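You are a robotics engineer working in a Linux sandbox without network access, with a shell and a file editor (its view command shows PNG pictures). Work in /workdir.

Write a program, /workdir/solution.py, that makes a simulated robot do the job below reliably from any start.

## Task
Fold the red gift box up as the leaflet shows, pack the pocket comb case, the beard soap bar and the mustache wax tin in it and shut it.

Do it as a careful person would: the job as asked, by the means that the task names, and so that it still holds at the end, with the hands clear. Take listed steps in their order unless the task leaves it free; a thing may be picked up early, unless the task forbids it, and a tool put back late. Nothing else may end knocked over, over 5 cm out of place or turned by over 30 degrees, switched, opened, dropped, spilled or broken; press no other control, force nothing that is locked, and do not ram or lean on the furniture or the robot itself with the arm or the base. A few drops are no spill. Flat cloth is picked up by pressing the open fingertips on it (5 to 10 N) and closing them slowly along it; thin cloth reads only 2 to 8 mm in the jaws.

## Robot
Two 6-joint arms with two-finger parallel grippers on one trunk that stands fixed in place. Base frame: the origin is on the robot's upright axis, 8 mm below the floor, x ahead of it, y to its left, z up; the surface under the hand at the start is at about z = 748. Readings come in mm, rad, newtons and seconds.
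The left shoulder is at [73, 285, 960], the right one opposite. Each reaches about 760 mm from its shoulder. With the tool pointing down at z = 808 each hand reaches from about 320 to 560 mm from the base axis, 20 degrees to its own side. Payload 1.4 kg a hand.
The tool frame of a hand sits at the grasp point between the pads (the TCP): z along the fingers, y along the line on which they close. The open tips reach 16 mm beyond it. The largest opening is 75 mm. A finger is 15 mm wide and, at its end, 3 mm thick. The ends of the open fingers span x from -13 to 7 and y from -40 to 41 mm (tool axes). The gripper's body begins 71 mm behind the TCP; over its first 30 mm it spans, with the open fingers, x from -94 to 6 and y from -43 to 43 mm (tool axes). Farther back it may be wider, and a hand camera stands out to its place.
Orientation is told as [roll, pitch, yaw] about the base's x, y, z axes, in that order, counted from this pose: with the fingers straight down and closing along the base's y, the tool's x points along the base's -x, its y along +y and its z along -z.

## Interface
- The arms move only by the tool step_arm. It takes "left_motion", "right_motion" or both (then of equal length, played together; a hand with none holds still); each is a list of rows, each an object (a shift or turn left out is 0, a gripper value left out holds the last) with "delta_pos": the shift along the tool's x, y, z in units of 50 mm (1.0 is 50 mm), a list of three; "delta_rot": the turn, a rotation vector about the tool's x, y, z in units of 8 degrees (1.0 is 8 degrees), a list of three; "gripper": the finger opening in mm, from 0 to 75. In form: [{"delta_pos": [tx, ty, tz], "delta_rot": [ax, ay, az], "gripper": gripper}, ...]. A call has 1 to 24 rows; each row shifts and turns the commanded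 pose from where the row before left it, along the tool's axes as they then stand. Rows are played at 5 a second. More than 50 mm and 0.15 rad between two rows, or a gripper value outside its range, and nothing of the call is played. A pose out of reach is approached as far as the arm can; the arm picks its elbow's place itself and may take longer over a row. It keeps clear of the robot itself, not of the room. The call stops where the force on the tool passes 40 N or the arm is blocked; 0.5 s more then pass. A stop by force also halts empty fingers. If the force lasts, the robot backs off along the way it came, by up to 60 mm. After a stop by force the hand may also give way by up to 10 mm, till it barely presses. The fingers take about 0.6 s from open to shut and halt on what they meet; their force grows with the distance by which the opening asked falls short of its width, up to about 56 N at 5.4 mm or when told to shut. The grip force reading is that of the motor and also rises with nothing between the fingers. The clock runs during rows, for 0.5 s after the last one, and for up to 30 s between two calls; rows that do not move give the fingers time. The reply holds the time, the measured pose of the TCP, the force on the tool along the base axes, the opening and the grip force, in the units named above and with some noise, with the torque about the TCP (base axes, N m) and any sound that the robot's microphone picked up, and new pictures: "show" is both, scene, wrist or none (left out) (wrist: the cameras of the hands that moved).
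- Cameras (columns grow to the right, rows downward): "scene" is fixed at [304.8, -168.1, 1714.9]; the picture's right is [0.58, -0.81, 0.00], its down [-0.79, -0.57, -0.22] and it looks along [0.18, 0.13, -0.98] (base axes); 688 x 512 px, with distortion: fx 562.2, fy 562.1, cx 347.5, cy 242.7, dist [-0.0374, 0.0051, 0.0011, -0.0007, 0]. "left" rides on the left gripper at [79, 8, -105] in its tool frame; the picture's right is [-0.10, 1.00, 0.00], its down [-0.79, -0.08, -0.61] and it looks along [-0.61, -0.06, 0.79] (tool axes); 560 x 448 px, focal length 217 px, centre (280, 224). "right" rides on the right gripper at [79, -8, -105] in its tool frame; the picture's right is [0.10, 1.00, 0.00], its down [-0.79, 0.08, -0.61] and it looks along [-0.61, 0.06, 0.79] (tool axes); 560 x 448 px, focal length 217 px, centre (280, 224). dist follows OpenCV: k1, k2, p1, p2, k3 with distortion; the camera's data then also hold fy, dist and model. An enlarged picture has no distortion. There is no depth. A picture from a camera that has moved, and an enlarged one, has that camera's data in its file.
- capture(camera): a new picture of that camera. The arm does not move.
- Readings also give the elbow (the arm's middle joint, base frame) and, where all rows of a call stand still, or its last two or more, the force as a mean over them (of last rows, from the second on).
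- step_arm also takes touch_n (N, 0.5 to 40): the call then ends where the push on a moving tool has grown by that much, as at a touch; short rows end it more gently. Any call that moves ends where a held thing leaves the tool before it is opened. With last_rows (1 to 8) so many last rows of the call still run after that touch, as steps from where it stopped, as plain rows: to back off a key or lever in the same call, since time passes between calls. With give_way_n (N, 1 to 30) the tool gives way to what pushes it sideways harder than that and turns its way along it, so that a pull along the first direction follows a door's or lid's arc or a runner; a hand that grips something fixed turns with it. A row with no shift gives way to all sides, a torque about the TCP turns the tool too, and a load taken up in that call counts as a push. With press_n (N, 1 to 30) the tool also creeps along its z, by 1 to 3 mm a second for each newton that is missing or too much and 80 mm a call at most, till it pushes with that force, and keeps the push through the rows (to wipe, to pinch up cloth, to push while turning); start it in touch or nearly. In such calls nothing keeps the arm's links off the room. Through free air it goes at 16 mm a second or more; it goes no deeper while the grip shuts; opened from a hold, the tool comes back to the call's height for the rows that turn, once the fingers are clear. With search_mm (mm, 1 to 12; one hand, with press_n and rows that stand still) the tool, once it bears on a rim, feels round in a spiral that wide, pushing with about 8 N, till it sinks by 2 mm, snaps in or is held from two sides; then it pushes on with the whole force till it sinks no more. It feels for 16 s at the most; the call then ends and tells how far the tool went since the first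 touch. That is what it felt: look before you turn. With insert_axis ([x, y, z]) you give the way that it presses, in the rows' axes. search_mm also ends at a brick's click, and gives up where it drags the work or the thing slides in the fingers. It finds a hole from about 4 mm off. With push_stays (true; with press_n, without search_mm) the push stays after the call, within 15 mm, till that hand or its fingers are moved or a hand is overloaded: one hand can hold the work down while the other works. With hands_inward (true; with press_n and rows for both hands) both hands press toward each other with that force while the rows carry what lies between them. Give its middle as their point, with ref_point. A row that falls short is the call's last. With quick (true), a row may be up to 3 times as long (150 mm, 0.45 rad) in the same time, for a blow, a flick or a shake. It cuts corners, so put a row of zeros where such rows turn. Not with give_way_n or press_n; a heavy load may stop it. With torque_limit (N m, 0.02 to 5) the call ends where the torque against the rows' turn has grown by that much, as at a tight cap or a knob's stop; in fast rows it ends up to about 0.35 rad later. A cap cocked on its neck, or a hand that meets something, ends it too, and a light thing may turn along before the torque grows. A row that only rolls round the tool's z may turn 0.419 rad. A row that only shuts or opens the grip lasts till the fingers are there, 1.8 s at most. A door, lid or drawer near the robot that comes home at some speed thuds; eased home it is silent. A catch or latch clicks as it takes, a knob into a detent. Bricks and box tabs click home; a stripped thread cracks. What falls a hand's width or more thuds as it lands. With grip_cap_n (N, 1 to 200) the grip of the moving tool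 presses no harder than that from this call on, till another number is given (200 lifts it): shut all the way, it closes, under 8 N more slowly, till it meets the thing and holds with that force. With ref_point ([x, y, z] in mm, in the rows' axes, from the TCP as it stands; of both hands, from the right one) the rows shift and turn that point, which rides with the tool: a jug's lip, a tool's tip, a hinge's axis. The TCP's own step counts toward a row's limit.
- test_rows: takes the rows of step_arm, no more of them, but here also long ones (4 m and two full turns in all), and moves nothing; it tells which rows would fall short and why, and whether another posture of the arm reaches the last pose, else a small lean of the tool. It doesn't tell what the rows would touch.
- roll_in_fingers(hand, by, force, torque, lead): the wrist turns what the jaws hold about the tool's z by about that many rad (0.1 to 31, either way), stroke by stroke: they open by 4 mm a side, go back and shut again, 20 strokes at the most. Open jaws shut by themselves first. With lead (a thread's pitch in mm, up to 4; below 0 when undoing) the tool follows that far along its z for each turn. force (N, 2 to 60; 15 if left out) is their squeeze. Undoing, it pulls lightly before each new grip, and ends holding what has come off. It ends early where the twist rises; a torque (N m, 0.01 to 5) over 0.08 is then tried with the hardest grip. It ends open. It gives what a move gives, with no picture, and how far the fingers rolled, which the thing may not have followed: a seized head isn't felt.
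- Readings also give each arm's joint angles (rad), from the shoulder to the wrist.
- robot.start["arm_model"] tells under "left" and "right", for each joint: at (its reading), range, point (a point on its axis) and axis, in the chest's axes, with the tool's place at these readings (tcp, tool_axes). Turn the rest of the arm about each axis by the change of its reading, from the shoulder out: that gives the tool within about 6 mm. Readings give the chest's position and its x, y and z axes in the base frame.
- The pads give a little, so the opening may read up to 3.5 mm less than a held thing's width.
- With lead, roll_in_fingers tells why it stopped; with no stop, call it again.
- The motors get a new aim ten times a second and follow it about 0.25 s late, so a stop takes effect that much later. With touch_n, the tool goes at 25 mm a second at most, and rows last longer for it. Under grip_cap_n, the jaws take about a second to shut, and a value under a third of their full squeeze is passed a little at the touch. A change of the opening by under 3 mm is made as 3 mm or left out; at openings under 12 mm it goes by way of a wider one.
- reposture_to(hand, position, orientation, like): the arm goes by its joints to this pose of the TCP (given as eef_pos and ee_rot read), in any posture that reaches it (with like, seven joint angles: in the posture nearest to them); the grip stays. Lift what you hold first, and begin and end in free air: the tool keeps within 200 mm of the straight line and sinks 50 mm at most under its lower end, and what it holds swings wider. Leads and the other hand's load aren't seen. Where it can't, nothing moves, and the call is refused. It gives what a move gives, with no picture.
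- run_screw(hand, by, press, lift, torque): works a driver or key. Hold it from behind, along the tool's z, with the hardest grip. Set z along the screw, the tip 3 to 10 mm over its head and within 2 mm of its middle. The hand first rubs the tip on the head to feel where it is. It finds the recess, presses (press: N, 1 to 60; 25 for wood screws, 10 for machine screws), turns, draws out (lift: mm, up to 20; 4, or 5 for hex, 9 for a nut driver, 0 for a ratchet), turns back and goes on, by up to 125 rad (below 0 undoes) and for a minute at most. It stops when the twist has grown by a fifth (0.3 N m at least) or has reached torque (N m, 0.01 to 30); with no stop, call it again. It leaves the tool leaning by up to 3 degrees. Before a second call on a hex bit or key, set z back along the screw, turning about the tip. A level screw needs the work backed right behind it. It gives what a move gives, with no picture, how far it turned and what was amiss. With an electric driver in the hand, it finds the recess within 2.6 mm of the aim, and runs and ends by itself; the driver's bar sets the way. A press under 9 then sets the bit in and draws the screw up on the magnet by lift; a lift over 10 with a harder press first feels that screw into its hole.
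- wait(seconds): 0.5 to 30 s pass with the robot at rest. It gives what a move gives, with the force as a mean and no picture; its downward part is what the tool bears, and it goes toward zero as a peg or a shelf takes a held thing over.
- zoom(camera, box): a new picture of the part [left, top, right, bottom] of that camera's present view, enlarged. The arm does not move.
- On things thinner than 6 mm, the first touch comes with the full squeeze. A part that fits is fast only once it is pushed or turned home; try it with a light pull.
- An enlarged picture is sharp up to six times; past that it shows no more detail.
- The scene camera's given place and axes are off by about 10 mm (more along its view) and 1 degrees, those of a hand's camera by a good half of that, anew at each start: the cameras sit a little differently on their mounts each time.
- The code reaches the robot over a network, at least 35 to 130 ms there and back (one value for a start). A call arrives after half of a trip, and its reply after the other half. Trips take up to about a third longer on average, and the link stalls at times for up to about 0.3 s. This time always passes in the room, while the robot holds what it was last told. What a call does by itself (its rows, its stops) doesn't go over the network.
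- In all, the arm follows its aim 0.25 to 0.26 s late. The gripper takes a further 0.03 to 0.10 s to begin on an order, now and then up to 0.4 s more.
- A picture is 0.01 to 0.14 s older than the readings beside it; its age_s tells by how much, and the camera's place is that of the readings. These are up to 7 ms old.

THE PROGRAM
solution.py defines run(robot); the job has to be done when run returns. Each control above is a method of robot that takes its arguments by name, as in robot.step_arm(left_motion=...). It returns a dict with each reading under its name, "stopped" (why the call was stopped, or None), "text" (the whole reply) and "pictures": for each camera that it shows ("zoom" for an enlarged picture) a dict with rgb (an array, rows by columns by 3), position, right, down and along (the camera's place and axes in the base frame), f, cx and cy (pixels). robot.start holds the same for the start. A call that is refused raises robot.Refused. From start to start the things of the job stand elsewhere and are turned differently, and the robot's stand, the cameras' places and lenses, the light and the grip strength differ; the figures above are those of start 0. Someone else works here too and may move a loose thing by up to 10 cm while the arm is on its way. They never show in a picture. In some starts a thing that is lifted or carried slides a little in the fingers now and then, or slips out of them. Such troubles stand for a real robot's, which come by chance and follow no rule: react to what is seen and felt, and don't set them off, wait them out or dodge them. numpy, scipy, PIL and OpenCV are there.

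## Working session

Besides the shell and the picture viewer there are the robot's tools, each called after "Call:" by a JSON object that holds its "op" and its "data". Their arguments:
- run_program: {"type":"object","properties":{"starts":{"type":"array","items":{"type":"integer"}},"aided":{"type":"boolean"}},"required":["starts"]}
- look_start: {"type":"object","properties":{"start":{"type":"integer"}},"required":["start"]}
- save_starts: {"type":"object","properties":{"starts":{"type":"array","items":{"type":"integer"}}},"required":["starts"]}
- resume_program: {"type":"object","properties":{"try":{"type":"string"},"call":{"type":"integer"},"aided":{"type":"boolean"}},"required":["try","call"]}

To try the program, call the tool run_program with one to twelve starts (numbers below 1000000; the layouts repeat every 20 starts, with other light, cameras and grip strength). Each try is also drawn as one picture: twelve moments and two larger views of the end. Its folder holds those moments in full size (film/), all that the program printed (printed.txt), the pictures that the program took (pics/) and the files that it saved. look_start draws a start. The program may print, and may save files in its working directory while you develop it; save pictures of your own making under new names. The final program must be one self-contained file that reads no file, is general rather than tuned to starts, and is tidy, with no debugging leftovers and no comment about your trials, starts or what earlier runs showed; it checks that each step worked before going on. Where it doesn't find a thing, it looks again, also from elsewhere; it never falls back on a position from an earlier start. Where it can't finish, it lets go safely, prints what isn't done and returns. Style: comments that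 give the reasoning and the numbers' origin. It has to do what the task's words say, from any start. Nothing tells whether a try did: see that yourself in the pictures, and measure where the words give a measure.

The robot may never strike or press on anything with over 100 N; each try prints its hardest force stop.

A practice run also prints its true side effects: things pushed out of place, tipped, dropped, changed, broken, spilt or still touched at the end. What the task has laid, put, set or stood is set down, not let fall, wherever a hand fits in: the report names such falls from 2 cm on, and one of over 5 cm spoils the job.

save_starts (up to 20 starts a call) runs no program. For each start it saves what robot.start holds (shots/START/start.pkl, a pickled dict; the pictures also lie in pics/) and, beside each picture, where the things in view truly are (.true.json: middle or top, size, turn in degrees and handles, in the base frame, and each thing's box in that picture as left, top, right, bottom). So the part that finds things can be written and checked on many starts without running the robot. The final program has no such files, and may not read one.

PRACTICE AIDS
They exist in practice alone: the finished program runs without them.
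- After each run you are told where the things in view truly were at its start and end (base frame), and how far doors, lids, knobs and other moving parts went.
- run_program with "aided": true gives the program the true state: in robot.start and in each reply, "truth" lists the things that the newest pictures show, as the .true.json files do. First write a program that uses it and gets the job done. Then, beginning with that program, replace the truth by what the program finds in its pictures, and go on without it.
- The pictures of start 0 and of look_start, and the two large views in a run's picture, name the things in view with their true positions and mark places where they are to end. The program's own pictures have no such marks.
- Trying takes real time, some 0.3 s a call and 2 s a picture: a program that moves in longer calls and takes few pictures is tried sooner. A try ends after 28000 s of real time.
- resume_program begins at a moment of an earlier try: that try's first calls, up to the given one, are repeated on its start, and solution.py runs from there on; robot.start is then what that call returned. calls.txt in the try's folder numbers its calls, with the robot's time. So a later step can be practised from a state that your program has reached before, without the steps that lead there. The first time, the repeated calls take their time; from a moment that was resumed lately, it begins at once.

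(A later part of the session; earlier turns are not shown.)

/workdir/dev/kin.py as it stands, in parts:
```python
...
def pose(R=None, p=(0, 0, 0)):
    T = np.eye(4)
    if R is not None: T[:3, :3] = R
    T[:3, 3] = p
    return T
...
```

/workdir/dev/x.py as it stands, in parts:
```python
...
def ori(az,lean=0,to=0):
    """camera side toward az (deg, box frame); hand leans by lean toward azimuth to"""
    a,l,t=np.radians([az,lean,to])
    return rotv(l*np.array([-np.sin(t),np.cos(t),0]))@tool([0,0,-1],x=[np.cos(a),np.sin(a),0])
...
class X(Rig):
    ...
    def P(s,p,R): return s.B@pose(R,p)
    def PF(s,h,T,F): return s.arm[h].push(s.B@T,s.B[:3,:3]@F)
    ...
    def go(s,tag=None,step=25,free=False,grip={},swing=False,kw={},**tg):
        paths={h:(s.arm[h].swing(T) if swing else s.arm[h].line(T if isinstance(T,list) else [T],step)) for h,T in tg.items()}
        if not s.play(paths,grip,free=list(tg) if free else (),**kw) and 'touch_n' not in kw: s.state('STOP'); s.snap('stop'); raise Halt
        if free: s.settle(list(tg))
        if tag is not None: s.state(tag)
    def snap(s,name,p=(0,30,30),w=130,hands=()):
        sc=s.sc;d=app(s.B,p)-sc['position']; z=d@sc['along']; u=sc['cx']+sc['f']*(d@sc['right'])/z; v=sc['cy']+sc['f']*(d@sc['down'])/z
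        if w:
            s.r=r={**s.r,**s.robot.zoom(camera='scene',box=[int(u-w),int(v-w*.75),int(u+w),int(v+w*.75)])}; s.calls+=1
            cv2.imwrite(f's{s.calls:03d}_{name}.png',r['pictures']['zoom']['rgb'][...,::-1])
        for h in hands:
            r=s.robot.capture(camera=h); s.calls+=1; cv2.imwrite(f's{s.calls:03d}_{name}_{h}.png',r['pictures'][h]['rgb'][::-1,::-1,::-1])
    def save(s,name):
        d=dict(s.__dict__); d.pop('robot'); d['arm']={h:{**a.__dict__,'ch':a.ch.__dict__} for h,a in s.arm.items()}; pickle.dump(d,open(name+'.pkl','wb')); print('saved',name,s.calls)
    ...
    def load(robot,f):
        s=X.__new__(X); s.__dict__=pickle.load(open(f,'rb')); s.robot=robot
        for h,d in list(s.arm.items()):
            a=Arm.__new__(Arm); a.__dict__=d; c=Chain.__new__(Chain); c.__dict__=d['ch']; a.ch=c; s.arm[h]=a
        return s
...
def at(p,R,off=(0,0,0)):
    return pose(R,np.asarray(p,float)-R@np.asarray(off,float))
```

View /workdir/start0/pics/000_scene.png

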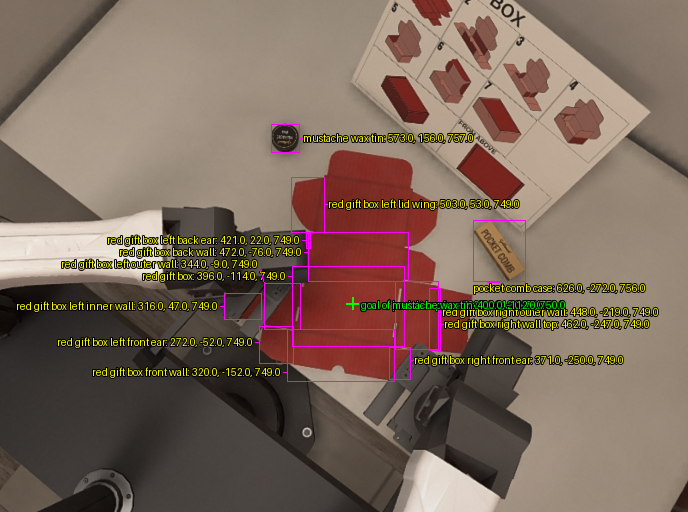

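```bash
cd /workdir/dev; cat x.py; echo ------; cat box.py; echo ------; cat viz.py; echo -----; cat last.sh; echo -----; cat e6.py
```

```text
# experiment helpers
import pickle,cv2,builtins
def print(*a): builtins.print(*a,file=open('o.txt','a'))
np.set_printoptions(suppress=True,precision=1,linewidth=200)
def ori(az,lean=0,to=0):
    """camera side toward az (deg, box frame); hand leans by lean toward azimuth to"""
    a,l,t=np.radians([az,lean,to])
    return rotv(l*np.array([-np.sin(t),np.cos(t),0]))@tool([0,0,-1],x=[np.cos(a),np.sin(a),0])
SH={'left':'L','right':'R','front':'f','back':'b','wall':'w','outer':'o','inner':'i','top':'t','ear':'e','lid':'l','wing':'g','tuck':'tk','flap':''}
class Halt(Exception): pass
class X(Rig):
    def __init__(s,robot,st):
        Rig.__init__(s,robot); PAR=pickle.load(open('/workdir/dev/par2.pkl','rb'))
        for h in HANDS: s.arm[h].off,s.arm[h].base,s.arm[h].mount=PAR[st,h]
        s.B=pickle.load(open(f'/workdir/dev/cal{st}.pkl','rb'))[0]; s.sc=s.r['pictures']['scene']
    def P(s,p,R): return s.B@pose(R,p)
    def PF(s,h,T,F): return s.arm[h].push(s.B@T,s.B[:3,:3]@F)
    def state(s,tag=''):
        o=[]
        for t in s.r.get('truth',[]):
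            if t['name']=='red gift box': o.insert(0,'box%s y%d t%d'%(np.round(app(np.linalg.inv(s.B),t['centre'])).astype(int),t['yaw'],t['tilt']))
            elif 'now' in t and abs(t['now'])>.9: o.append(''.join(SH[w] for w in t['name'].split()[3:])+'=%d'%t['now'])
        Bi=np.linalg.inv(s.B)
        print(s.calls,tag,*['%s%s F%s'%(h[0].upper(),(Bi@s.arm[h].tip())[:3,3],np.round(Bi[:3,:3]@s.arm[h].F).astype(int)) for h in HANDS],*o[:1],*sorted(o[1:]))
    def go(s,tag=None,step=25,free=False,grip={},swing=False,kw={},**tg):
        paths={h:(s.arm[h].swing(T) if swing else s.arm[h].line(T if isinstance(T,list) else [T],step)) for h,T in tg.items()}
        if not s.play(paths,grip,free=list(tg) if free else (),**kw) and 'touch_n' not in kw: s.state('STOP'); s.snap('stop'); raise Halt
        if free: s.settle(list(tg))
        if tag is not None: s.state(tag)
    def snap(s,name,p=(0,30,30),w=130,hands=()):
        sc=s.sc;d=app(s.B,p)-sc['position']; z=d@sc['along']; u=sc['cx']+sc['f']*(d@sc['right'])/z; v=sc['cy']+sc['f']*(d@sc['down'])/z
        if w:
            s.r=r={**s.r,**s.robot.zoom(camera='scene',box=[int(u-w),int(v-w*.75),int(u+w),int(v+w*.75)])}; s.calls+=1
            cv2.imwrite(f's{s.calls:03d}_{name}.png',r['pictures']['zoom']['rgb'][...,::-1])
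        for h in hands:
            r=s.robot.capture(camera=h); s.calls+=1; cv2.imwrite(f's{s.calls:03d}_{name}_{h}.png',r['pictures'][h]['rgb'][::-1,::-1,::-1])
    def save(s,name):
        d=dict(s.__dict__); d.pop('robot'); d['arm']={h:{**a.__dict__,'ch':a.ch.__dict__} for h,a in s.arm.items()}; pickle.dump(d,open(name+'.pkl','wb')); print('saved',name,s.calls)
    @staticmethod
    def load(robot,f):
        s=X.__new__(X); s.__dict__=pickle.load(open(f,'rb')); s.robot=robot
        for h,d in list(s.arm.items()):
            a=Arm.__new__(Arm); a.__dict__=d; c=Chain.__new__(Chain); c.__dict__=d['ch']; a.ch=c; s.arm[h]=a
        return s
GEO=pickle.load(open('/workdir/dev/truthgeo.pkl','rb'))[0]
def trueB(x):
    X_=[];Y=[]
    for t in x.r['truth']:
        n=t['name'][13:]
        if t['name']=='red gift box': X_.append([0,0]);Y.append(t['centre'][:2]); yaw=t['yaw']
        if n in ('front wall','back wall','left outer wall','right outer wall'): X_.append(GEO[n+':pivot']);Y.append(t['pivot'][:2])
    X_=np.array(X_);Y=np.array(Y);a=X_-X_.mean(0);b=Y-Y.mean(0)
    an=np.arctan2((a[:,0]*b[:,1]-a[:,1]*b[:,0]).sum()+3000*np.sin(np.radians(yaw)),(a*b).sum()+3000*np.cos(np.radians(yaw)));R=rotv([0,0,an])
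    x.B=pose(R,np.r_[Y.mean(0)-R[:2,:2]@X_.mean(0),x.B[2,3]]); print('B',x.B[:3,3],np.degrees(an))

def at(p,R,off=(0,0,0)):
    return pose(R,np.asarray(p,float)-R@np.asarray(off,float))
------
def mirror(P): return [(-u,v) for u,v in P[::-1]]
def both(P): return P+mirror(P)
EAR=[(86,58),(133.5,58),(137.4,62),(137.4,96.3),(112.5,110.3),(86,112)]
PANELS={'base':(None,None,None,both([(88.3,-56),(88.3,56)])),
 'front':('base',(0,-56),(-1,0),[(0,-102.6),(7.6,-105.8),(10.8,-113.4),(86,-113.4),(86,-56),(-86,-56),(-86,-113.4),(-10.8,-113.4),(-7.6,-105.8)]),
 'back':('base',(0,56),(1,0),both([(86,56),(86,114.3)])),
 'lid':('back',(0,114.3),(1,0),both([(80,114.3),(80,223.7)])),
 'tuck':('lid',(0,223.7),(1,0),both([(75.7,223.7),(75.7,253.5),(74.1,261.9),(69.2,269.2),(62.2,273.9),(53.8,275.6)]))}
for h,k in (('left',-1),('right',1)):
    for n,par,u,P in [('front ear','front',86,[(a,-b) for a,b in EAR[::-1]]),('back ear','back',86,EAR),
        ('outer','base',88.3,[(88.3,-56.7),(146.4,-56.7),(146.4,56.7),(88.3,56.7)]),
        ('top',h+' outer',146.4,[(146.4,-53.7),(151,-53.5),(151,53.5),(146.4,53.7)]),
        ('inner',h+' top',151,[(151,-53.5),(206.8,-50.7),(206.8,50.7),(151,53.5)]),
        ('wing','lid',80,[(80,116),(86.6,116.8),(95.9,120.9),(104.2,127.1),(113,136.6),(121.5,148.5),(129.5,162.1),(129.5,201),(80,218.6)])]:
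        PANELS[h+' '+n]=(par,(k*u,0),(0,-k),P if k>0 else mirror(P))
def fold(ang):
    T={}
    for n,(par,p,a,_) in PANELS.items():
        if par is None: T[n]=np.eye(4); continue
        R=rotv(np.r_[a,0]*np.radians(ang.get(n,0))); p=np.r_[p,1.]
        T[n]=T[par]@pose(R,p-R@p)
    return T
------
import sys,pickle,cv2
sys.path.insert(0,'/workdir/dev')
from kin import *
from scipy.spatial import ConvexHull
for f in ('arm','x','box'): exec(open(f'/workdir/dev/{f}.py').read())
del print
ST=pickle.load(open('/workdir/shots/2/start.pkl','rb'))
ARM={h:Arm(h,ST) for h in HANDS}
SEC=[(0,-7,7,0,3),(30,-33,7,1.2,10),(57,-57,7,2.5,21),(73,-90,7,3,29),(80,-93,7,3,29)]
def cyl(a,b,r):
    d=unit(b-a);e=unit(np.cross(d,[.3,.5,.81]));f=np.cross(d,e)
    return np.array([p+r*(e*np.cos(t)+f*np.sin(t)) for p in (a,b) for t in np.arange(10)*np.pi/5])
def bx(lo,hi): return np.array([[x,y,z] for x in (lo[0],hi[0]) for y in (lo[1],hi[1]) for z in (lo[2],hi[2])],float)
def hand(T,g,h):
    H=[]
    for s in (1,-1):
        for A in zip(SEC,SEC[1:]): H.append(np.array([[x,s*(g/2+y),-d] for d,x0,x1,y0,y1 in A for x in (x0,x1) for y in (y0,y1)],float))
    s=1 if h=='left' else -1
    H+=[bx((-93,-43,-102),(7,43,-80)),cyl(np.array([-43,0,-102.]),np.array([-43,0,-160.]),29),bx((-20,s*8-5,-132),(80,s*8+5,-122)),bx((75,s*9-12,-143),(102,s*9+12,-115))]
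    return [app(T,p) for p in H]
def links(h,q):
    T,J,P=ARM[h].ch.fk(q,True);A=J[3:].T; w=app(T,[-44,0,-167.]); d=unit(P[4]-w)
    return [cyl(w-d*32,w+d*85,31),cyl(P[3]-A[3]*38,P[3]+A[3]*38,33),cyl(P[3],w+d*45,28),cyl(P[2],P[3],30),cyl(P[1],P[2],35)]
def panels(B,ang):
    F=fold(ang); return {n:app(B@F[n],[(u,v,z) for u,v in PANELS[n][3] for z in (0,2)]) for n in PANELS}
def dist(A,Bp):
    x=A[0]-Bp[0]
    for _ in range(60):
        s=A[np.argmin(A@x)]-Bp[np.argmax(Bp@x)]; d=x-s; gap=x@d
        if gap<1e-2*np.linalg.norm(x)*10 or x@x<.25: break
        x=x-min(1,gap/(d@d))*d
    return np.linalg.norm(x)
def mind(As,Bs):
    c=lambda P:(P.mean(0),np.linalg.norm(P-P.mean(0),axis=1).max())
    ca=[c(a) for a in As];cb=[c(b) for b in Bs];best=(1e9,)
    for l,i,j in sorted((np.linalg.norm(a[0]-b[0])-a[1]-b[1],i,j) for i,a in enumerate(ca) for j,b in enumerate(cb)):
        if l>best[0]: break
        best=min(best,(round(float(dist(As[i],Bs[j])),1),i,j))
    return best
def render(objs,c,az,el,sc=1.3,W=520,H=420):
    az,el=np.radians([az,el]); e=np.array([np.cos(az)*np.cos(el),np.sin(az)*np.cos(el),np.sin(el)]); r=np.array([-np.sin(az),np.cos(az),0]); u=np.cross(e,r)
    im=np.full((H,W,3),225,np.uint8);Z=np.full((H,W),-1e9); yy,xx=np.mgrid[:H,:W]
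    for P,col in objs:
        Q=np.c_[W/2+sc*(P-c)@r,H/2-sc*(P-c)@u,sc*(P-c)@e]; hl=ConvexHull(Q,qhull_options='QJ')
        for t,n in zip(hl.simplices,hl.equations):
            if n[2]<.02: continue
            x0,y0=np.clip(Q[t,:2].min(0).astype(int),0,[W,H]);x1,y1=np.clip(Q[t,:2].max(0).astype(int)+2,0,[W,H])
            if x1<=x0 or y1<=y0: continue
            m=np.zeros((y1-y0,x1-x0),np.uint8);cv2.fillConvexPoly(m,np.round(Q[t,:2]-[x0,y0]).astype(np.int32),1); sl=np.s_[y0:y1,x0:x1]
            z=np.clip(-(n[0]*xx[sl]+n[1]*yy[sl]+n[3])/n[2],Q[t,2].min(),Q[t,2].max());m=(m>0)&(z>Z[sl]);Z[sl][m]=z[m]
            im[sl][m]=np.array(col)*(.6+.4*(n[:3]@unit([.4,-.6,.7])))
    return im
def scene(B,ang,name='',views=((200,25),(180,89)),**hs):
    objs=[(P,(60,60,230) if 'ear' not in n and 'wing' not in n else (60,150,250)) for n,P in panels(B,ang).items()];parts={};txt=name
    for h,(T,g) in hs.items():
        a=ARM[h]; T=B@T; q,e=a.ch.ik(T@np.linalg.inv(TIP),a.ch.q0*[1,1,1,1,1,0]); parts[h]=hand(T,g,h)+links(h,q)
        objs+=[(P,(200,130,90) if h=='left' else (110,190,110)) for P in parts[h]]
        mg=np.minimum(q-a.ch.lim[:,0],a.ch.lim[:,1]-q)
        txt+=f' | {h[0]} ik{e:.0f} j{mg.argmin()+1}:{np.degrees(mg.min()):.0f} low{min(P[:,2].min() for P in parts[h][1:4]+parts[h][5:])-B[2,3]:.0f} body{mind(parts[h][:-2],[bx((-150,-450,600),(130,450,830))])[0]-42:.0f}'
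    if len(parts)==2: txt+=f' gap{mind(parts["left"],parts["right"])}'
    print(txt)
    im=np.hstack([render(objs,app(B,[0,20,70]),*v) for v in views]) if views else None
    if views: cv2.putText(im,name,(5,15),0,.5,(0,0,0))
    return im
def show(ims,c=2):
    while len(ims)%c: ims.append(ims[0]*0)
    cv2.imwrite('/workdir/v/a.png',np.vstack([np.hstack(ims[i:i+c]) for i in range(0,len(ims),c)]))
def BB(x,y,yaw=-90): return pose(rotv([0,0,np.radians(yaw)]),[x,y,740])
-----
d=$(ls -d /workdir/runs/* | tail -1); echo $d; cat $d/o.txt; ls $d/s*.png >/dev/null 2>&1 && G=0.7 python3 /workdir/dev/mont.py ${1:-4} ${2:-400} $d/s*.png
-----
import re
def run(robot):
    x=X(robot,2); x.B=pose(rotv([0,0,-np.pi/2]),[380,0,739]); P=x.P
    x.go(swing=True,right=P([60,20,80],ori(300)),left=P([-500,-100,200],ori(270)),grip=dict(right=0))
    a=x.arm['right']; rng=np.random.default_rng(1); L=[]
    while len(L)<260:
        o=(rng.uniform(200,420),rng.uniform(0,55),rng.uniform(200,400)); p=[rng.uniform(-100,300),0,rng.uniform(0,120)]
        T=P(p,ori(*o))@np.linalg.inv(TIP)
        if a.ch.ik(T,a.q)[1]>.5: continue
        r=robot.test_rows(right_motion=[row(a.aim,T)]+[{'delta_pos':(T[:3,:3].T@[-.2,0,0]).tolist()}]*23); L.append((o,T,r['text']))
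    pickle.dump(L,open('L.pkl','wb')); print({k:v for k,v in r.items()})
```

```bash
cd /workdir/dev; cat cal1.py; echo ------; cat cal7.py; echo; echo -----; cat e2.py | head -70; ls ../v ../pics ../shots/2 ../shots/2/pics
```

```text
import pickle,sys,cv2
from kin import *
from scipy.optimize import least_squares
from scipy.ndimage import map_coordinates
np.set_printoptions(suppress=True,precision=2,linewidth=200)
HALF=[(10.8, -113.4), (86.0, -113.4), (86.0, -112), (112.4, -110.2), (137.4, -96.2), (137.4, -62.0), (133.5, -58.0), (133.5, -56.7), (146.4, -56.7), (146.4, -53.7), (206.8, -50.7), (206.8, -40.0), (208.0, -39.0), (208.0, -20.0), (206.8, -19.0), (206.8, 19.0), (208.0, 20.0), (208.0, 39.0), (206.8, 40.0), (206.8, 50.7), (146.4, 53.7), (146.4, 56.7), (133.5, 56.7), (133.5, 58.0), (137.4, 62.0), (137.4, 96.3), (112.5, 110.3), (86.0, 112.1), (86.6, 116.8), (95.9, 120.9), (104.2, 127.1), (113.0, 136.6), (121.5, 148.5), (129.5, 162.1), (129.5, 201.0), (80.0, 218.6), (80.0, 223.7), (75.7, 223.7), (75.8, 253.5), (74.1, 261.9), (69.2, 269.2), (62.2, 273.9), (53.8, 275.6)]
OUT=np.array(HALF+[(-u,v) for u,v in HALF[::-1]])
def samples(step=4):
    P=[];N=[];I=[]
    for i,(a,b) in enumerate(zip(OUT[:-1],OUT[1:])):
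        L=np.linalg.norm(b-a)
        if L<8 or abs(a[0])==208: continue
        d=(b-a)/L
        for t in np.linspace(2,L-2,max(2,int(L/step))):
            P.append(np.r_[a+d*t,0]);N.append([d[1],-d[0],0]);I.append(i)
    return np.array(P),np.array(N),np.array(I)
SP,SN,SI=samples()
def campose(p):
    u,_,vt=np.linalg.svd(np.c_[p['right'],p['down'],p['along']]); return pose(u@vt,p['position'])
def proj(p,C,X):
    d=(X-C[:3,3])@C[:3,:3]; z=np.maximum(d[:,2],1)
    return np.c_[p['cx']-.5+p['f']*d[:,0]/z,p['cy']-.5+p['f']*d[:,1]/z]
def app(T,X): return X@T[:3,:3].T+T[:3,3]
def find(im,uv,n,rng):
    s=np.arange(-rng-3,rng+3.01,.5)
    X=(uv[:,None]+n[:,None]*s[None,:,None]).astype('f')
    V=cv2.remap(im,X[...,0],X[...,1],cv2.INTER_LINEAR)
    a=V[:,:-10];b=V[:,10:]
    ok=(a[...,0]>1.7*a[...,1])&(a[...,0]>35)&(b[...,0]<1.35*b[...,1])&(b[...,1]>0.8*a[...,0])
    G=V[...,1]; g=(G[:,6:-4]-G[:,4:-6])
    sc=g*ok/(1+(s[5:-5]/rng)**2)
    k=sc.argmax(1); good=sc.max(1)>4
    i=np.arange(len(k))[:,None]; w=G[i,k[:,None]+np.arange(11)]
    d=np.maximum(np.diff(w,axis=1),0)**2
    off=s[k]+ (d*(np.arange(10)*.5+.25)).sum(1)/(d.sum(1)+1e-6)
    return off,good
def fit(p,B,C):
    im=cv2.GaussianBlur(p['rgb'].astype('f'),(0,0),.7)
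    for rng in (30,25,15,8,4,3):
        cb=app(np.linalg.inv(B),C[None,:3,3])[0]
        S=SP.copy(); S[:,2]=np.where(((cb-SP)*SN).sum(1)>0,0,1.6)
        X=app(B,S);uv=proj(p,C,X);n=proj(p,C,app(B,S+SN))-uv;t=proj(p,C,app(B,S+np.cross([0,0,1],SN)))-uv
        t/=np.linalg.norm(t,axis=1)[:,None]+1e-9;n-=t*(n*t).sum(1)[:,None];n/=np.linalg.norm(n,axis=1)[:,None]+1e-9
        off,g=find(im,uv,n,rng); m=(uv+n*(off[:,None]+.38))[g]
        mk=lambda x:pose(rotv(x[3:]/100)@C[:3,:3],C[:3,3]+x[:3])
        f=lambda x:np.r_[((proj(p,mk(x),X[g])-m)*n[g]).sum(1),x*.01*rng]
        r=least_squares(f,np.zeros(6),loss='cauchy',f_scale=rng/6);C=mk(r.x)
    return C,g.sum(),np.median(np.abs(r.fun[:-6])),(S[g],m,n[g],SI[g],r.fun[:-6])
if __name__=='__main__':
    M,TB=pickle.load(open('truthgeo.pkl','rb'))
    for st in (2,4):
        L=pickle.load(open(f'../runs/005_start{st}/log.pkl','rb'))
        z=[t for t in L[0][1]['truth'] if t['name']=='red gift box'][0]['foot_top_z'][0]
        B=pose(rotv([0,0,TB[st][1]]),np.r_[TB[st][0],z]); D=[]
        for i,(c,r) in enumerate(L):
            for h in ('left','right'):
                if h not in r['pictures']: continue
                p=r['pictures'][h];C0=campose(p);C,n,e,obs=fit(p,B,C0)
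                T0=read_pose(r,h);T=C@np.linalg.inv(C0)@T0
                D.append((h,r[h+'_joint angles'],T0,C0,C,n,e,obs,i))
                if 0: print(st,h[0],i,n,'%.2f'%e,T[:3,3]-T0[:3,3],np.degrees(logr(T0[:3,:3].T@T[:3,:3])),np.degrees(logr(T[:3,:3]@T0[:3,:3].T)))
        pickle.dump((B,D,L[0][1]['arm_model']),open(f'cal{st}.pkl','wb'))
------
from cal1 import *
exec(open('arm.py').read())
PAR={}
for st,h in ((2,'left'),(2,'right')):
    B,D,am=pickle.load(open(f'cal{st}.pkl','rb'))
    L=pickle.load(open(f'../runs/005_start{st}/log.pkl','rb'))
    a=Arm(h,L[0][1]); ch=a.ch; d=[x for x in D if x[0]==h and x[8]>0 and x[5]>70 and x[6]<.15]
    Q=[];M=np.linalg.inv(d[0][2]@TIP)@d[0][3]
    for x in d:
        A=L[x[8]-1][0][h];Bc=L[x[8]][0][h]; qq=np.array(L[x[8]-1][1][h+'_joint angles'])[REAL]; pl=np.zeros(6)
        for t in np.linspace(0,1,15):
            qn=ch.ik(between(A,Bc,t),qq)[0]; pl=np.clip(pl+(qn-qq)/.01,-1,1); qq=qn
        a.read(L[x[8]][1]); Q.append(a.q+a.dq(a.q,pl))
    un=lambda x:(np.radians(x[:6]),pose(rotv(np.radians(np.r_[x[15:17],0])),x[12:15]+ch.pt[0])@pose(None,-ch.pt[0]),M@pose(rotv(np.radians(x[9:12])),x[6:9]))
    def res(x):
        o,b,m=un(x); out=[]
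        for q,dd in zip(Q,d):
            T=b@ch.fk(q+o)@TIP; To=dd[4]@np.linalg.inv(m); out.append(np.r_[T[:3,3]-To[:3,3],np.degrees(logr(T[:3,:3]@To[:3,:3].T))*3])
        return np.array(out)
    x=least_squares(lambda x:np.r_[res(x).ravel(),x*.1],np.zeros(17),loss='soft_l1').x
    print(x,np.median(np.abs(res(x)),0)*1.5); PAR[st,h]=un(x)
pickle.dump(PAR,open('par2.pkl','wb'))

-----
import pickle, time, os
LOG=[]
def run(robot):
    r=robot.start
    LOG.append((None,r))
    ch={h:Chain(r['arm_model'][h],r['chest position']) for h in ('left','right')}
    cmd={h:read_pose(r,h) for h in ch}
    def go(show='none',g=None,**tg):
        n=1
        for h,T in tg.items():
            n=max(n,int(np.ceil(np.linalg.norm(T[:3,3]-cmd[h][:3,3])/35)),int(np.ceil(np.linalg.norm(logr(T[:3,:3].T@cmd[h][:3,:3]))/0.14)))
        kw={h+'_motion':[row(between(cmd[h],T,i/n),between(cmd[h],T,(i+1)/n),g) for i in range(n)]+[{}]*2 for h,T in tg.items()}
        r=robot.step_arm(show=show,**kw)
        for h,T in tg.items(): cmd[h]=T
        if r['stopped']: print(r['stopped'])
        LOG.append((dict(cmd),r))
        return r
    home=dict(left=pose(DOWN,[250,450,980]),right=pose(DOWN,[250,-450,980]))
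    go(show='scene',**home)
    c=np.array([t for t in r['truth'] if t['name']=='red gift box'][0]['centre'])
    rng=np.random.default_rng(0)
    for h,s in (('left',1),('right',-1)):
        k=0
        while k<26:
            R=rotv(np.r_[rng.uniform(-.7,.7,2),0])@rotv([0,0,-s*0.8+rng.uniform(-1.3,1.3)])@DOWN
            T=pose(R,c+[rng.uniform(-40,140),rng.uniform(-80,80)+s*30,rng.uniform(70,150)])
            q,e=ch[h].ik(T,ch[h].q0)
            if e>.1 or (np.abs(q-ch[h].lim.T)<.1).any(): continue
            go(show='wrist',g=[75,0][k%2],**{h:T}); k+=1
        go(**{h:home[h]})
    pickle.dump(LOG,open('log.pkl','wb'))
../pics:

../shots/2:
pics
start.pkl

../shots/2/pics:
000_left.json
000_left.png
000_left.true.json
000_right.json
000_right.png
000_right.true.json
000_scene.json
000_scene.png
000_scene.true.json

../v:
a.png
m0.png
m12.png
m18.png
m6.png
rect.png
t2left.png
t2right.png
t4left.png
t4right.png
```

```bash
cd /workdir; ls runs/002_start1 runs/002_start1/pics runs/003_start9 runs/003_start9/pics runs/004_start9 runs/008_start2 runs/013_start2; cat dev/e5.py; cat runs/013_start2/o.txt | cut -c1-200; cat shots/2/pics/000_scene.true.json | head -c 3500
```

```text
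runs/002_start1:
pics

runs/002_start1/pics:
000_left.json
000_left.png
000_right.json
000_right.png
000_scene.json
000_scene.png

runs/003_start9:
calls.txt
film
film.png
pics
printed.txt
solution.py

runs/003_start9/pics:
000_left.json
000_left.png
000_right.json
000_right.png
000_scene.json
000_scene.png
001_left.json
001_left.png
001_right.json
001_right.png
001_scene.json
001_scene.png
002_zoom.json
002_zoom.png
003_zoom.json
003_zoom.png
004_zoom.json
004_zoom.png
005_zoom.json
005_zoom.png
006_zoom.json
006_zoom.png

runs/004_start9:
calls.txt
film
film.png
log.pkl
pics
printed.txt
solution.py

runs/008_start2:
a.pkl
b.pkl
calls.txt
film
film.png
o.txt
pics
printed.txt
s030_lift_right.png
s031_lift.png
solution.py

runs/013_start2:
calls.txt
film
film.png
jl.pkl
o.txt
pics
printed.txt
solution.py
def run(robot):
    x=X.load(robot,'/workdir/runs/008_start2/a.pkl'); P=x.P
    RL=ori(250,35,170)
    x.go(left=P([0,0,20],ori(220,20,200)),right=P([220,0,20],ori(270)))
    x.go(left=[P([-30,0,20],RL),P([-30,0,8],RL)],free=True,kw=dict(show='both'))
    x.go('hold',step=5,left=x.PF('left',pose(RL,[-30,0,2]),[0,0,-8]))
    R=ori(270,15,0); off=np.array((0,-3,0))*[1,np.sign(R[0,1]),1]
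    Q=lambda u,z,F=(0,0,0),R=R:x.PF('right',at([u,0,z],R,off),F)
    def arc(t,N=3,L=58,h=149,R=R):
        c,s=np.cos(np.radians(t)),np.sin(np.radians(t)); return Q(h+L*c,L*s,(-N*c,0,-N*s),R)
    for top in (20,40,70):
        x.go(right=[Q(215,30),Q(213,7)],free=True)
        x.go(step=4,right=Q(211,0,(0,0,-1)))
        x.go('edge',step=4,right=Q(207,0,(-3,0,-.6)))
        for t in range(10,top+1,10): x.go('  %d'%t,step=6,right=[arc(t-5),arc(t)])
        x.go('rel',right=Q(225,50))
    x.snap('a',hands=['left'])
    x.save('b')
25 hold L[-30.7   1.1   2.1] F[0 1 8] R[220.1  -0.1  19.1] F[1 0 0] box[0 0 1] y-95 t0
28 pad4 L[-31.3   1.3   2.1] F[0 1 6] R[185.6  -0.9   2.3] F[ 5 -1  1] box[0 0 1] y-95 t0
29   1 L[-31.8   1.4   2.2] F[-1  0  7] R[184.1   0.5  10.3] F[ 3  0 -1] box[-1  0  1] y-95 t0 Riw=1 Row=2 Rwt=1
30   2 L[-31.8   1.4   2.2] F[-1  1  6] R[182.    0.3  23.6] F[3 1 0] box[-1  0  1] y-95 t0 Riw=6 Row=3 Rwt=6
31   3 L[-31.7   1.4   2.2] F[-1  0  7] R[170.    2.3  38.5] F[ 1  0 -1] box[-1  0  1] y-95 t0
39 pad15 L[-31.8   1.4   2.2] F[0 0 7] R[175.8   0.9   9.7] F[4 1 2] box[-1  0  1] y-95 t0
40   1 L[-31.8   1.3   2.2] F[-1  0  7] R[175.5   0.9  15.1] F[ 4  0 -2] box[-2  0  1] y-95 t0 Row=1 Rwt=1
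41   2 L[-31.8   1.4   2.2] F[-1  0  6] R[163.7   3.5  33.9] F[ 0  0 -1] box[-2  0  1] y-95 t0
42   3 L[-31.8   1.4   2.2] F[0 0 7] R[160.8   4.8  45.8] F[0 1 0] box[-2  0  1] y-95 t0
46 pad28 L[-31.8   1.4   2.2] F[-1  1  7] R[178.8   0.3  16.7] F[ 4 -1  1] box[-2  0  1] y-95 t0
47   1 L[-31.8   1.4   2.2] F[0 0 6] R[172.7  -0.1  24.8] F[0 0 0] box[-2  0  1] y-95 t0 Riw=1 Rwt=1
48   2 L[-31.8   1.4   2.2] F[-1  1  6] R[168.4   3.1  40.4] F[ 1 -1 -1] box[-2  0  1] y-95 t0 Riw=1 Rwt=1
49   3 L[-31.8   1.4   2.2] F[-1  0  7] R[166.5   2.   53.2] F[ 1  0 -1] box[-2  0  1] y-95 t0 Riw=1 Rwt=1
57 out15 L[-31.9   1.4   2.2] F[-2  0  7] R[206.3  -2.3   1.4] F[ 3 -1  1] box[-2  1  1] y-95 t0 Riw=1 Rwt=1
58   1 L[-31.9   1.4   2.2] F[-1 -1  7] R[206.2  -2.1   8. ] F[ 3 -1  1] box[-2  1  1] y-95 t0 Riw=1 Row=2 Rwt=1
59   2 L[-31.9   1.4   2.2] F[-1  0  7] R[204.2  -2.3  22.5] F[ 2 -1 -1] box[-2  1  1] y-95 t0 Riw=5 Row=6 Rwt=5
60   3 L[-31.9   1.4   2.2] F[ 0 -1  6] R[200.2  -2.4  35.5] F[ 2  0 -1] box[-2  1  1] y-95 t0 Riw=7 Row=10 Rwt=8
68 corner L[-31.9   1.4   2.2] F[-1  0  7] R[211.2   1.8   0.6] F[ 4 -1  3] box[-2  1  1] y-95 t0
69   1 L[-31.9   1.4   2.2] F[-1  0  8] R[210.9   2.1   7.5] F[ 3 -3  0] box[-2  1  1] y-95 t0 Riw=1 Row=1 Rwt=1
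70   2 L[-31.9   1.4   2.2] F[-1  1  7] R[198.5  10.2  25.2] F[0 1 0] box[-2  1  1] y-95 t0
71   3 L[-31.9   1.4   2.2] F[-1  0  8] R[195.    9.8  38.1] F[ 0  1 -2] box[-2  1  1] y-95 t0
75 padtilt L[-32.    1.4   2.2] F[-1  0  7] R[179.8   5.3   7.2] F[4 0 0] box[-2  1  1] y-95 t0
76   1 L[-32.    1.4   2.2] F[-2  0  6] R[179.2   5.4  13.2] F[ 2 -1 -2] box[-2  1  1] y-95 t0 Riw=1 Row=2 Rwt=1
77   2 L[-32.1   1.5   2.2] F[-1  0  6] R[177.3   5.4  26.8] F[ 4  0 -1] box[-2  1  1] y-95 t0 Riw=5 Row=5 Rwt=5
78   3 L[-32.1   1.5   2.2] F[0 0 7] R[174.6   6.   39.8] F[ 1 -1 -1] box[-2  1  1] y-95 t0 Riw=7 Row=8 Rwt=8
{"time_s": 0.0, "things": [{"name": "red gift box", "centre": [294.0, -11.0, 740.0], "size": [176.0, 112.0, 2.0], "yaw": -96.0, "tilt": 0, "foot_top_z": [739.0, 741.0], "box": [259, 259, 360, 357]}, {"name": "pocket comb case", "centre": [451.0, -274.0, 747.0], "size": [105.0, 34.0, 16.0], "yaw": 103.0, "tilt": 0, "foot_top_z": [739.0, 755.0], "box": [437, 320, 495, 363]}, {"name": "red gift box inside", "top": [298.0, -12.0, 741.0], "size": [137.0, 86.0], "yaw": -96.0}, {"name": "beard soap bar", "centre": [376.0, -442.0, 749.0], "size": [72.0, 46.0, 19.0], "yaw": -41.0, "tilt": 0, "foot_top_z": [739.0, 758.0], "box": [487, 421, 533, 452]}, {"name": "mustache wax tin", "centre": [416.0, 338.0, 748.0], "size": [51.0, 51.0, 18.0], "yaw": 178.0, "tilt": 0, "foot_top_z": [739.0, 757.0]}, {"name": "red gift box front wall", "centre": [210.0, -2.0, 740.0], "moves": "turns", "axis": [0.1, 0.99, 0.0], "pivot": [239.0, -5.0, 740.0], "now": 0.0, "shut_open": [90.0, 0.0], "box": [235, 288, 314, 376]}, {"name": "red gift box left outer wall", "centre": [306.0, 106.0, 740.0], "moves": "turns", "axis": [0.99, -0.1, 0.0], "pivot": [303.0, 77.0, 740.0], "now": -0.0, "shut_open":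 [90.0, 0.0], "box": [241, 243, 301, 287]}, {"name": "red gift box left front ear", "centre": [223.0, 107.0, 740.0], "handles": [[229.0, 126.0, 740.0]], "moves": "turns", "axis": [0.99, -0.1, 0.0], "pivot": [218.0, 83.0, 740.0], "now": -0.0, "shut_open": [90.0, 0.0], "box": [228, 269, 259, 305]}, {"name": "red gift box left wall top", "centre": [310.0, 137.0, 740.0], "moves": "turns", "axis": [0.99, -0.1, 0.0], "pivot": [309.0, 134.0, 740.0], "now": 0.0, "shut_open": [90.0, 0.0], "box": [241, 250, 260, 263]}, {"name": "red gift box right wall top", "centre": [279.0, -159.0, 740.0], "moves": "turns", "axis": [-0.99, 0.1, 0.0], "pivot": [279.0, -157.0, 740.0], "now": 0.0, "shut_open": [90.0, 0.0]}, {"name": "red gift box right inner wall", "centre": [276.0, -190.0, 740.0], "handles": [[274.0, -211.0, 740.0]], "moves": "turns", "axis": [-0.99, 0.1, 0.0], "pivot": [279.0, -162.0, 740.0], "now": 0.0, "shut_open": [90.0, 0.0], "box": [339, 374, 348, 388]}, {"name": "red gift box back wall", "centre": [379.0, -20.0, 740.0], "moves": "turns", "axis": [-0.1, -0.99, 0.0], "pivot": [350.0, -17.0, 740.0], "now": -0.0, "shut_open": [90.0, 0.0], "box": [310, 239, 364, 319]}, {"name": "red gift box right outer wall", "centre": [282.0, -128.0, 740.0], "moves": "turns", "axis": [-0.99, 0.1, 0.0], "pivot": [285.0, -99.0, 740.0], "now": -0.0, "shut_open": [90.0, 0.0], "box": [315, 320, 366, 371]}, {"name": "red gift box left back ear", "centre": [389.0, 90.0, 740.0], "handles": [[387.0, 110.0, 740.0]], "moves": "turns", "axis": [0.99, -0.1, 0.0], "pivot": [388.0, 65.0, 740.0], "now": 0.0, "shut_open": [90.0, 0.0]}, {"name": "red gift box left inner wall", "centre": [313.0, 167.0, 740.0], "handles": [[315.0, 188.0, 740.0]], "moves": "turns", "axis": [0.99, -0.1, 0.0], "pivot": [310.0, 139.0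, 740.0], "now": 0.0, "shut_open": [90.0, 0.0], "box": [227, 233, 259, 262]}, {"name": "red gift box right back ear", "centre": [366.0, -130.0, 740.0], "handles": [[360.0, -149.0, 740.0]], "moves": "turns", "axis": [-0.99, 0.1, 0.0], "pivot": [370.0, -106.0, 740.0], "now": 0.0, "shut_open": [90.0, 0.0], "box": [361, 315, 368, 326]}]}
```

```bash
cd /workdir; python3 dev/mont.py 2 800 runs/003_start9/pics/00[2-5]_zoom.png; cat dev/mont.py
```

```text
import sys
from PIL import Image, ImageDraw
import os
# usage: mont.py cols width files...
c=int(sys.argv[1]); w=int(sys.argv[2]); fs=sys.argv[3:]
h=int(w*0.78)
M=Image.new('RGB',(c*w,h*((len(fs)+c-1)//c)))
for i,f in enumerate(fs):
    im=Image.open(f).convert('RGB'); s=min(w/im.width,h/im.height); im=im.resize((int(im.width*s),int(im.height*s)),Image.LANCZOS)
    g=float(os.environ.get('G',1))
    if g!=1: im=im.point(lambda v:int(255*(v/255)**g))
    ImageDraw.Draw(im).text((3,3),os.path.basename(f)[:-4],fill=(255,255,0))
    M.paste(im,((i%c)*w,(i//c)*h))
M.save('/workdir/v/a.png')
```

View /workdir/v/a.png

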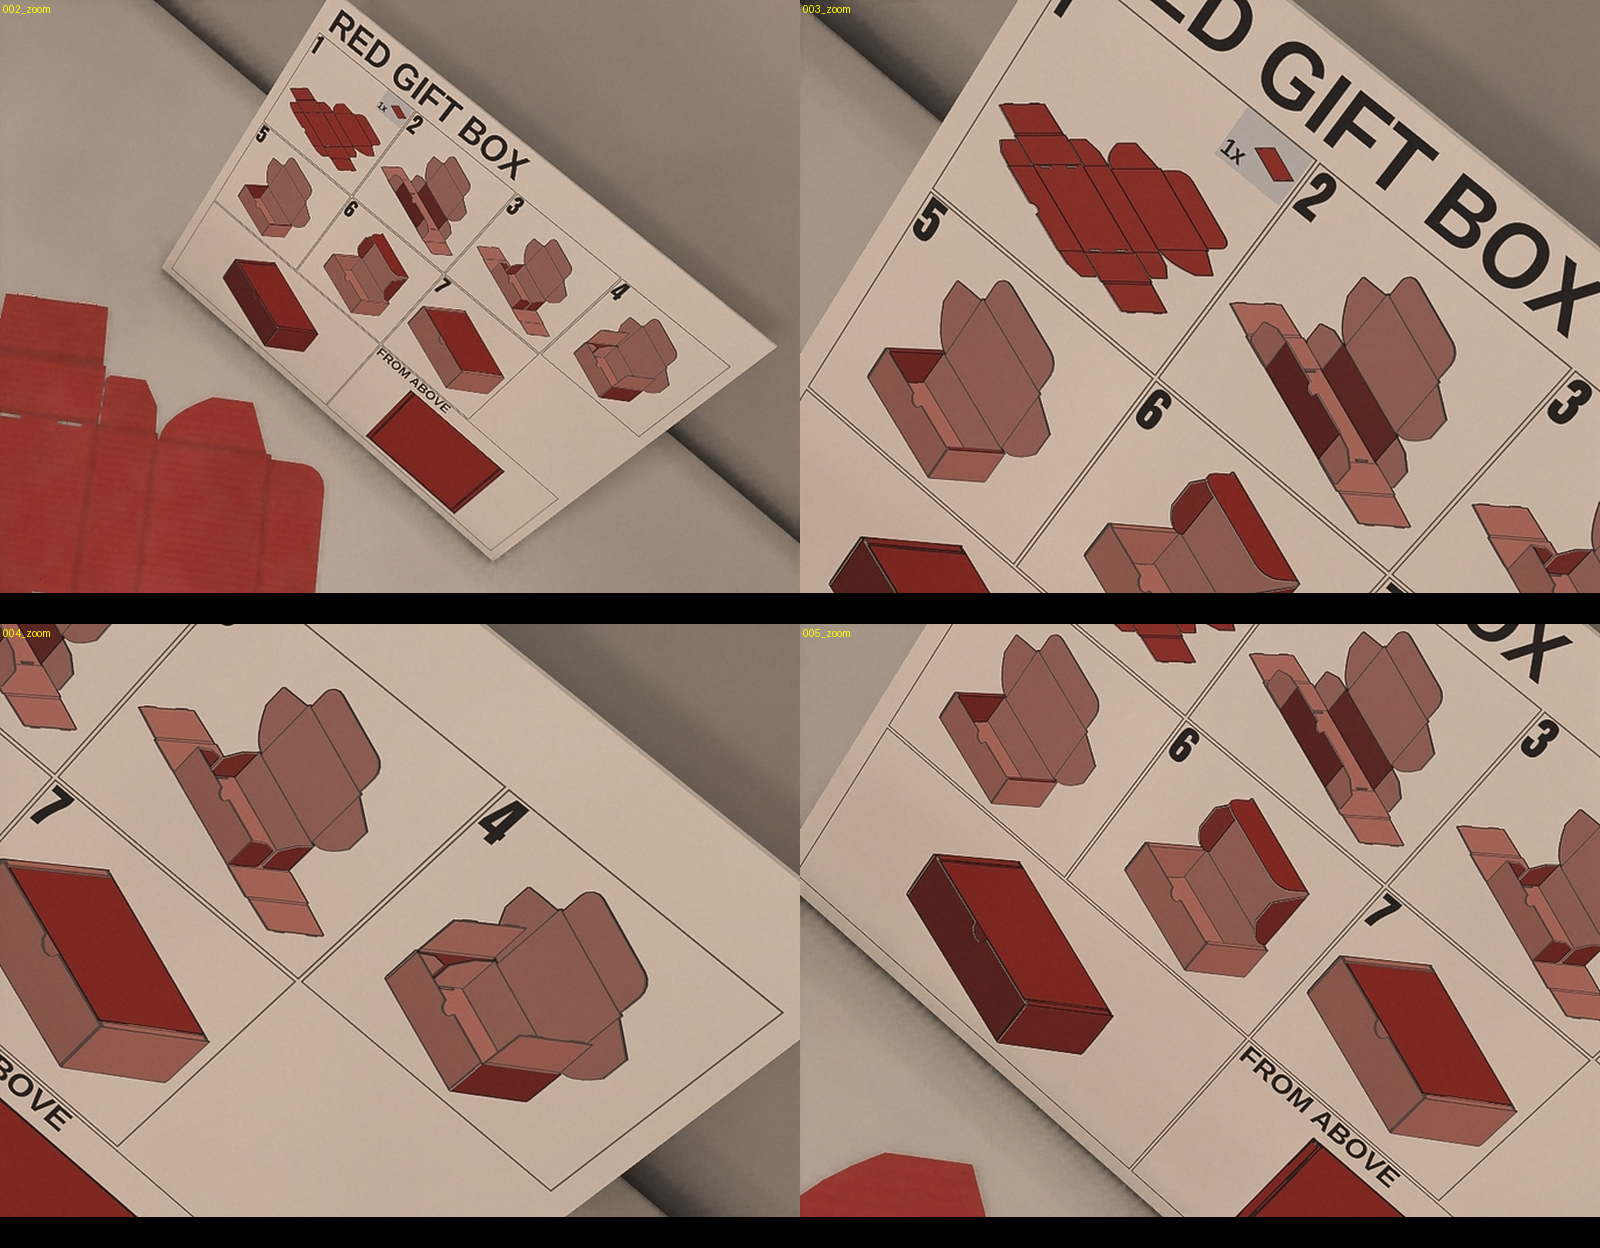

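```bash
cd /workdir/dev; cat > e5.py <<'EOF'
def run(robot):
    x=X.load(robot,'/workdir/runs/008_start2/a.pkl'); P=x.P
    RL=ori(250,35,170)
    x.go(left=P([0,0,20],ori(220,20,200)),right=P([220,0,20],ori(270)))
    x.go(left=[P([-30,0,20],RL),P([-30,0,8],RL)],free=True,kw=dict(show='both'))
    x.go('hold',step=5,left=x.PF('left',pose(RL,[-30,0,2]),[0,0,-12]))
    x.save('a')
    g=40
    R=ori(270,8,0); off=np.array((0,g/2,0))*[1,np.sign(R[0,1]),1]
    Q=lambda u,z,F=(0,0,0),R=R:x.PF('right',at([u,0,z],R,off),F)
    def arc(t,N=5,L=58,h=149,R=R,Tn=0):
        c,s=np.cos(np.radians(t)),np.sin(np.radians(t)); return Q(h+L*c,L*s,(-N*c-Tn*s,0,-N*s+Tn*c),R)
    for top in (20,40,70):
        x.go(right=[Q(215,30),Q(212,5)],free=True,grip=dict(right=g))
        x.go('down',step=4,right=Q(211,0,(0,0,-3)))
        x.go('edge',step=4,right=Q(207,0,(-6,0,-2.5)))
        for t in range(20,top+11,20): x.go('  %d'%t,step=8,right=[arc(t-15),arc(t-10),arc(t-5),arc(t)])
        x.go('rel',right=Q(225,60))
    x.snap('a',hands=['left'])
    x.save('b')
EOF
cat kin.py arm.py x.py e5.py > ../solution.py
```

```text
(no output)
```

Call:
{"op": "resume_program", "data": {"try": "runs/008_start2", "call": 19, "aided": true}}

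```text
start 2: the program ran to its end; ended at 62 s after 32 calls; force stops 0; side effects: gift box is still touched; picture: runs/015_start2/film.png
truly, at the start (base frame, mm): red gift box middle [294.0, -11.0, 740.0], turned -96.0 degrees; pocket comb case middle [451.0, -274.0, 747.0], turned 103.0 degrees; red gift box inside top [298.0, -12.0, 741.0], turned -96.0 degrees; beard soap bar middle [376.0, -442.0, 749.0], turned -41.0 degrees; mustache wax tin middle [416.0, 338.0, 748.0], turned 178.0 degrees; red gift box front wall middle [210.0, -2.0, 740.0], turned to 0.0 degrees (shut 90.0, open 0.0); red gift box left outer wall middle [306.0, 106.0, 740.0], turned to -0.0 degrees (shut 90.0, open 0.0); red gift box left front ear middle [223.0, 107.0, 740.0], turned to -0.0 degrees (shut 90.0, open 0.0); red gift box left wall top middle [310.0, 137.0, 740.0], turned to 0.0 degrees (shut 90.0, open 0.0); red gift box right wall top middle [279.0, -159.0, 740.0], turned to 0.0 degrees (shut 90.0, open 0.0); red gift box right inner wall middle [276.0, -190.0, 740.0], turned to 0.0 degrees (shut 90.0, open 0.0); red gift box back wall middle [379.0, -20.0, 740.0], turned to -0.0 degrees (shut 90.0, open 0.0); red gift box right outer wall middle [282.0, -128.0, 740.0], turned to -0.0 degrees (shut 90.0, open 0.0); red gift box left back ear middle [389.0, 90.0, 740.0], turned to 0.0 degrees (shut 90.0, open 0.0); red gift box left inner wall middle [313.0, 167.0, 740.0], turned to 0.0 degrees (shut 90.0, open 0.0); red gift box right back ear middle [366.0, -130.0, 740.0], turned to 0.0 degrees (shut 90.0, open 0.0)
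truly, at the end (base frame, mm): red gift box middle [338.0, 1.0, 740.0], turned -95.0 degrees; pocket comb case middle [451.0, -274.0, 747.0], turned 103.0 degrees; red gift box inside top [342.0, 1.0, 741.0], turned -95.0 degrees; beard soap bar middle [376.0, -442.0, 749.0], turned -41.0 degrees; red gift box left outer wall middle [348.0, 118.0, 740.0], turned to 0.0 degrees (shut 90.0, open 0.0); red gift box right inner wall middle [322.0, -178.0, 741.0], turned to -0.1 degrees (shut 90.0, open 0.0); red gift box back wall middle [422.0, -6.0, 740.0], turned to -0.0 degrees (shut 90.0, open 0.0); red gift box front wall middle [253.0, 8.0, 740.0], turned to 0.0 degrees (shut 90.0, open 0.0); red gift box right wall top middle [325.0, -147.0, 741.0], turned to -0.2 degrees (shut 90.0, open 0.0); red gift box left wall top middle [350.0, 150.0, 740.0], turned to -0.0 degrees (shut 90.0, open 0.0); red gift box left back ear middle [430.0, 104.0, 740.0], turned to 0.0 degrees (shut 90.0, open 0.0); red gift box left front ear middle [264.0, 118.0, 740.0], turned to 0.0 degrees (shut 90.0, open 0.0); red gift box right outer wall middle [328.0, -116.0, 741.0], turned to 0.2 degrees (shut 90.0, open 0.0); red gift box left inner wall middle [353.0, 180.0, 740.0], turned to -0.0 degrees (shut 90.0, open 0.0); red gift box right front ear middle [245.0, -102.0, 740.0], turned to 0.0 degrees (shut 90.0, open 0.0); red gift box right back ear middle [411.0, -116.0, 740.0], turned to 0.0 degrees (shut 90.0, open 0.0)
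truly, parts that move: red gift box front wall turns from 90 (shut) to 0 (open) degrees: 0 at the start, 0 to 0 on the way, 0 at the end; red gift box left outer wall turns from 90 (shut) to 0 (open) degrees: -0 at the start, -0 to -0 on the way, 0 at the end; red gift box left front ear turns from 90 (shut) to 0 (open) degrees: -0 at the start, -0 to -0 on the way, 0 at the end; red gift box left wall top turns from 90 (shut) to 0 (open) degrees: 0 at the start, 0 to 0 on the way, -0 at the end; red gift box right wall top turns from 90 (shut) to 0 (open) degrees: 0 at the start, -0.2 to 9.4 on the way, -0.2 at the end; red gift box right inner wall turns from 90 (shut) to 0 (open) degrees: 0 at the start, -0.1 to 9.5 on the way, -0.1 at the end; red gift box back wall turns from 90 (shut) to 0 (open) degrees: -0 at the start, -0 to -0 on the way, -0 at the end; red gift box right outer wall turns from 90 (shut) to 0 (open) degrees: -0 at the start, -0 to 0.3 on the way, 0.2 at the end
```

```bash
cd /workdir; sh dev/last.sh 2 500
```

```text
/workdir/runs/015_start2
25 hold L[-31.8  -0.9   1.4] F[-2  1 12] R[220.1  -0.1  19.1] F[-1  0 -1] box[0 0 1] y-95 t0
saved a 25
28 down L[-32.   -0.6   1.5] F[ 0  0 12] R[193.5   0.1   3.3] F[1 1 8] box[0 0 1] y-95 t0
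29 edge L[-32.1  -0.7   1.5] F[ 0  1 13] R[185.2   0.3   4.3] F[ 6 -1  1] box[0 0 1] y-95 t0
30   20 L[-32.   -0.7   1.5] F[ 0  0 13] R[171.6   0.7  24.2] F[ 0 -1 -1] box[0 0 1] y-95 t0
31 rel L[-32.   -0.7   1.5] F[-1  1 14] R[204.3  -0.1  66.4] F[ 0  0 -2] box[0 0 1] y-95 t0
33 down L[-32.   -0.7   1.5] F[ 0  0 13] R[193.9  -2.3   3.1] F[1 0 8] box[0 0 1] y-95 t0
34 edge L[-32.1  -0.7   1.5] F[-1  0 12] R[185.2  -0.7   3.8] F[ 6 -3  2] box[0 0 1] y-95 t0
35   20 L[-32.1  -0.7   1.5] F[-2  0 13] R[182.4  -1.   23.3] F[ 4 -1  0] box[0 0 1] y-95 t0 Riw=9 Rwt=9
36   40 L[-32.1  -0.7   1.5] F[-1  0 13] R[160.2   5.3  41.9] F[ 1  0 -1] box[0 0 1] y-95 t0
37 rel L[-32.   -0.8   1.5] F[-2  1 13] R[203.3  -0.5  64.3] F[-1  1  0] box[0 0 1] y-95 t0
43 down L[-32.   -0.8   1.5] F[ 1  0 12] R[194.6  -1.4   3.1] F[1 1 6] box[0 0 1] y-95 t0
44 edge L[-32.1  -0.7   1.5] F[ 0  0 13] R[185.    1.1   4. ] F[6 0 0] box[0 0 1] y-95 t0
45   20 L[-32.1  -0.8   1.5] F[ 0  0 14] R[182.8   1.   22.7] F[ 4 -1 -1] box[0 0 1] y-95 t0 Riw=8 Rwt=8
46   40 L[-32.   -0.8   1.5] F[-1  0 13] R[160.2   6.1  40.7] F[ 0 -1 -2] box[0 0 1] y-95 t0
47   60 L[-32.1  -0.8   1.5] F[-1  0 13] R[150.4   1.7  51.3] F[ 1 -1  0] box[0 0 1] y-95 t0
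48   80 L[-32.   -0.8   1.5] F[ 0  1 12] R[141.9  -2.8  53.8] F[ 1 -1  0] box[0 0 1] y-95 t0
49 rel L[-32.   -0.8   1.5] F[-2 -1 12] R[203.5  -1.3  65.5] F[ 0  0 -1] box[0 0 1] y-95 t0
saved b 51
```

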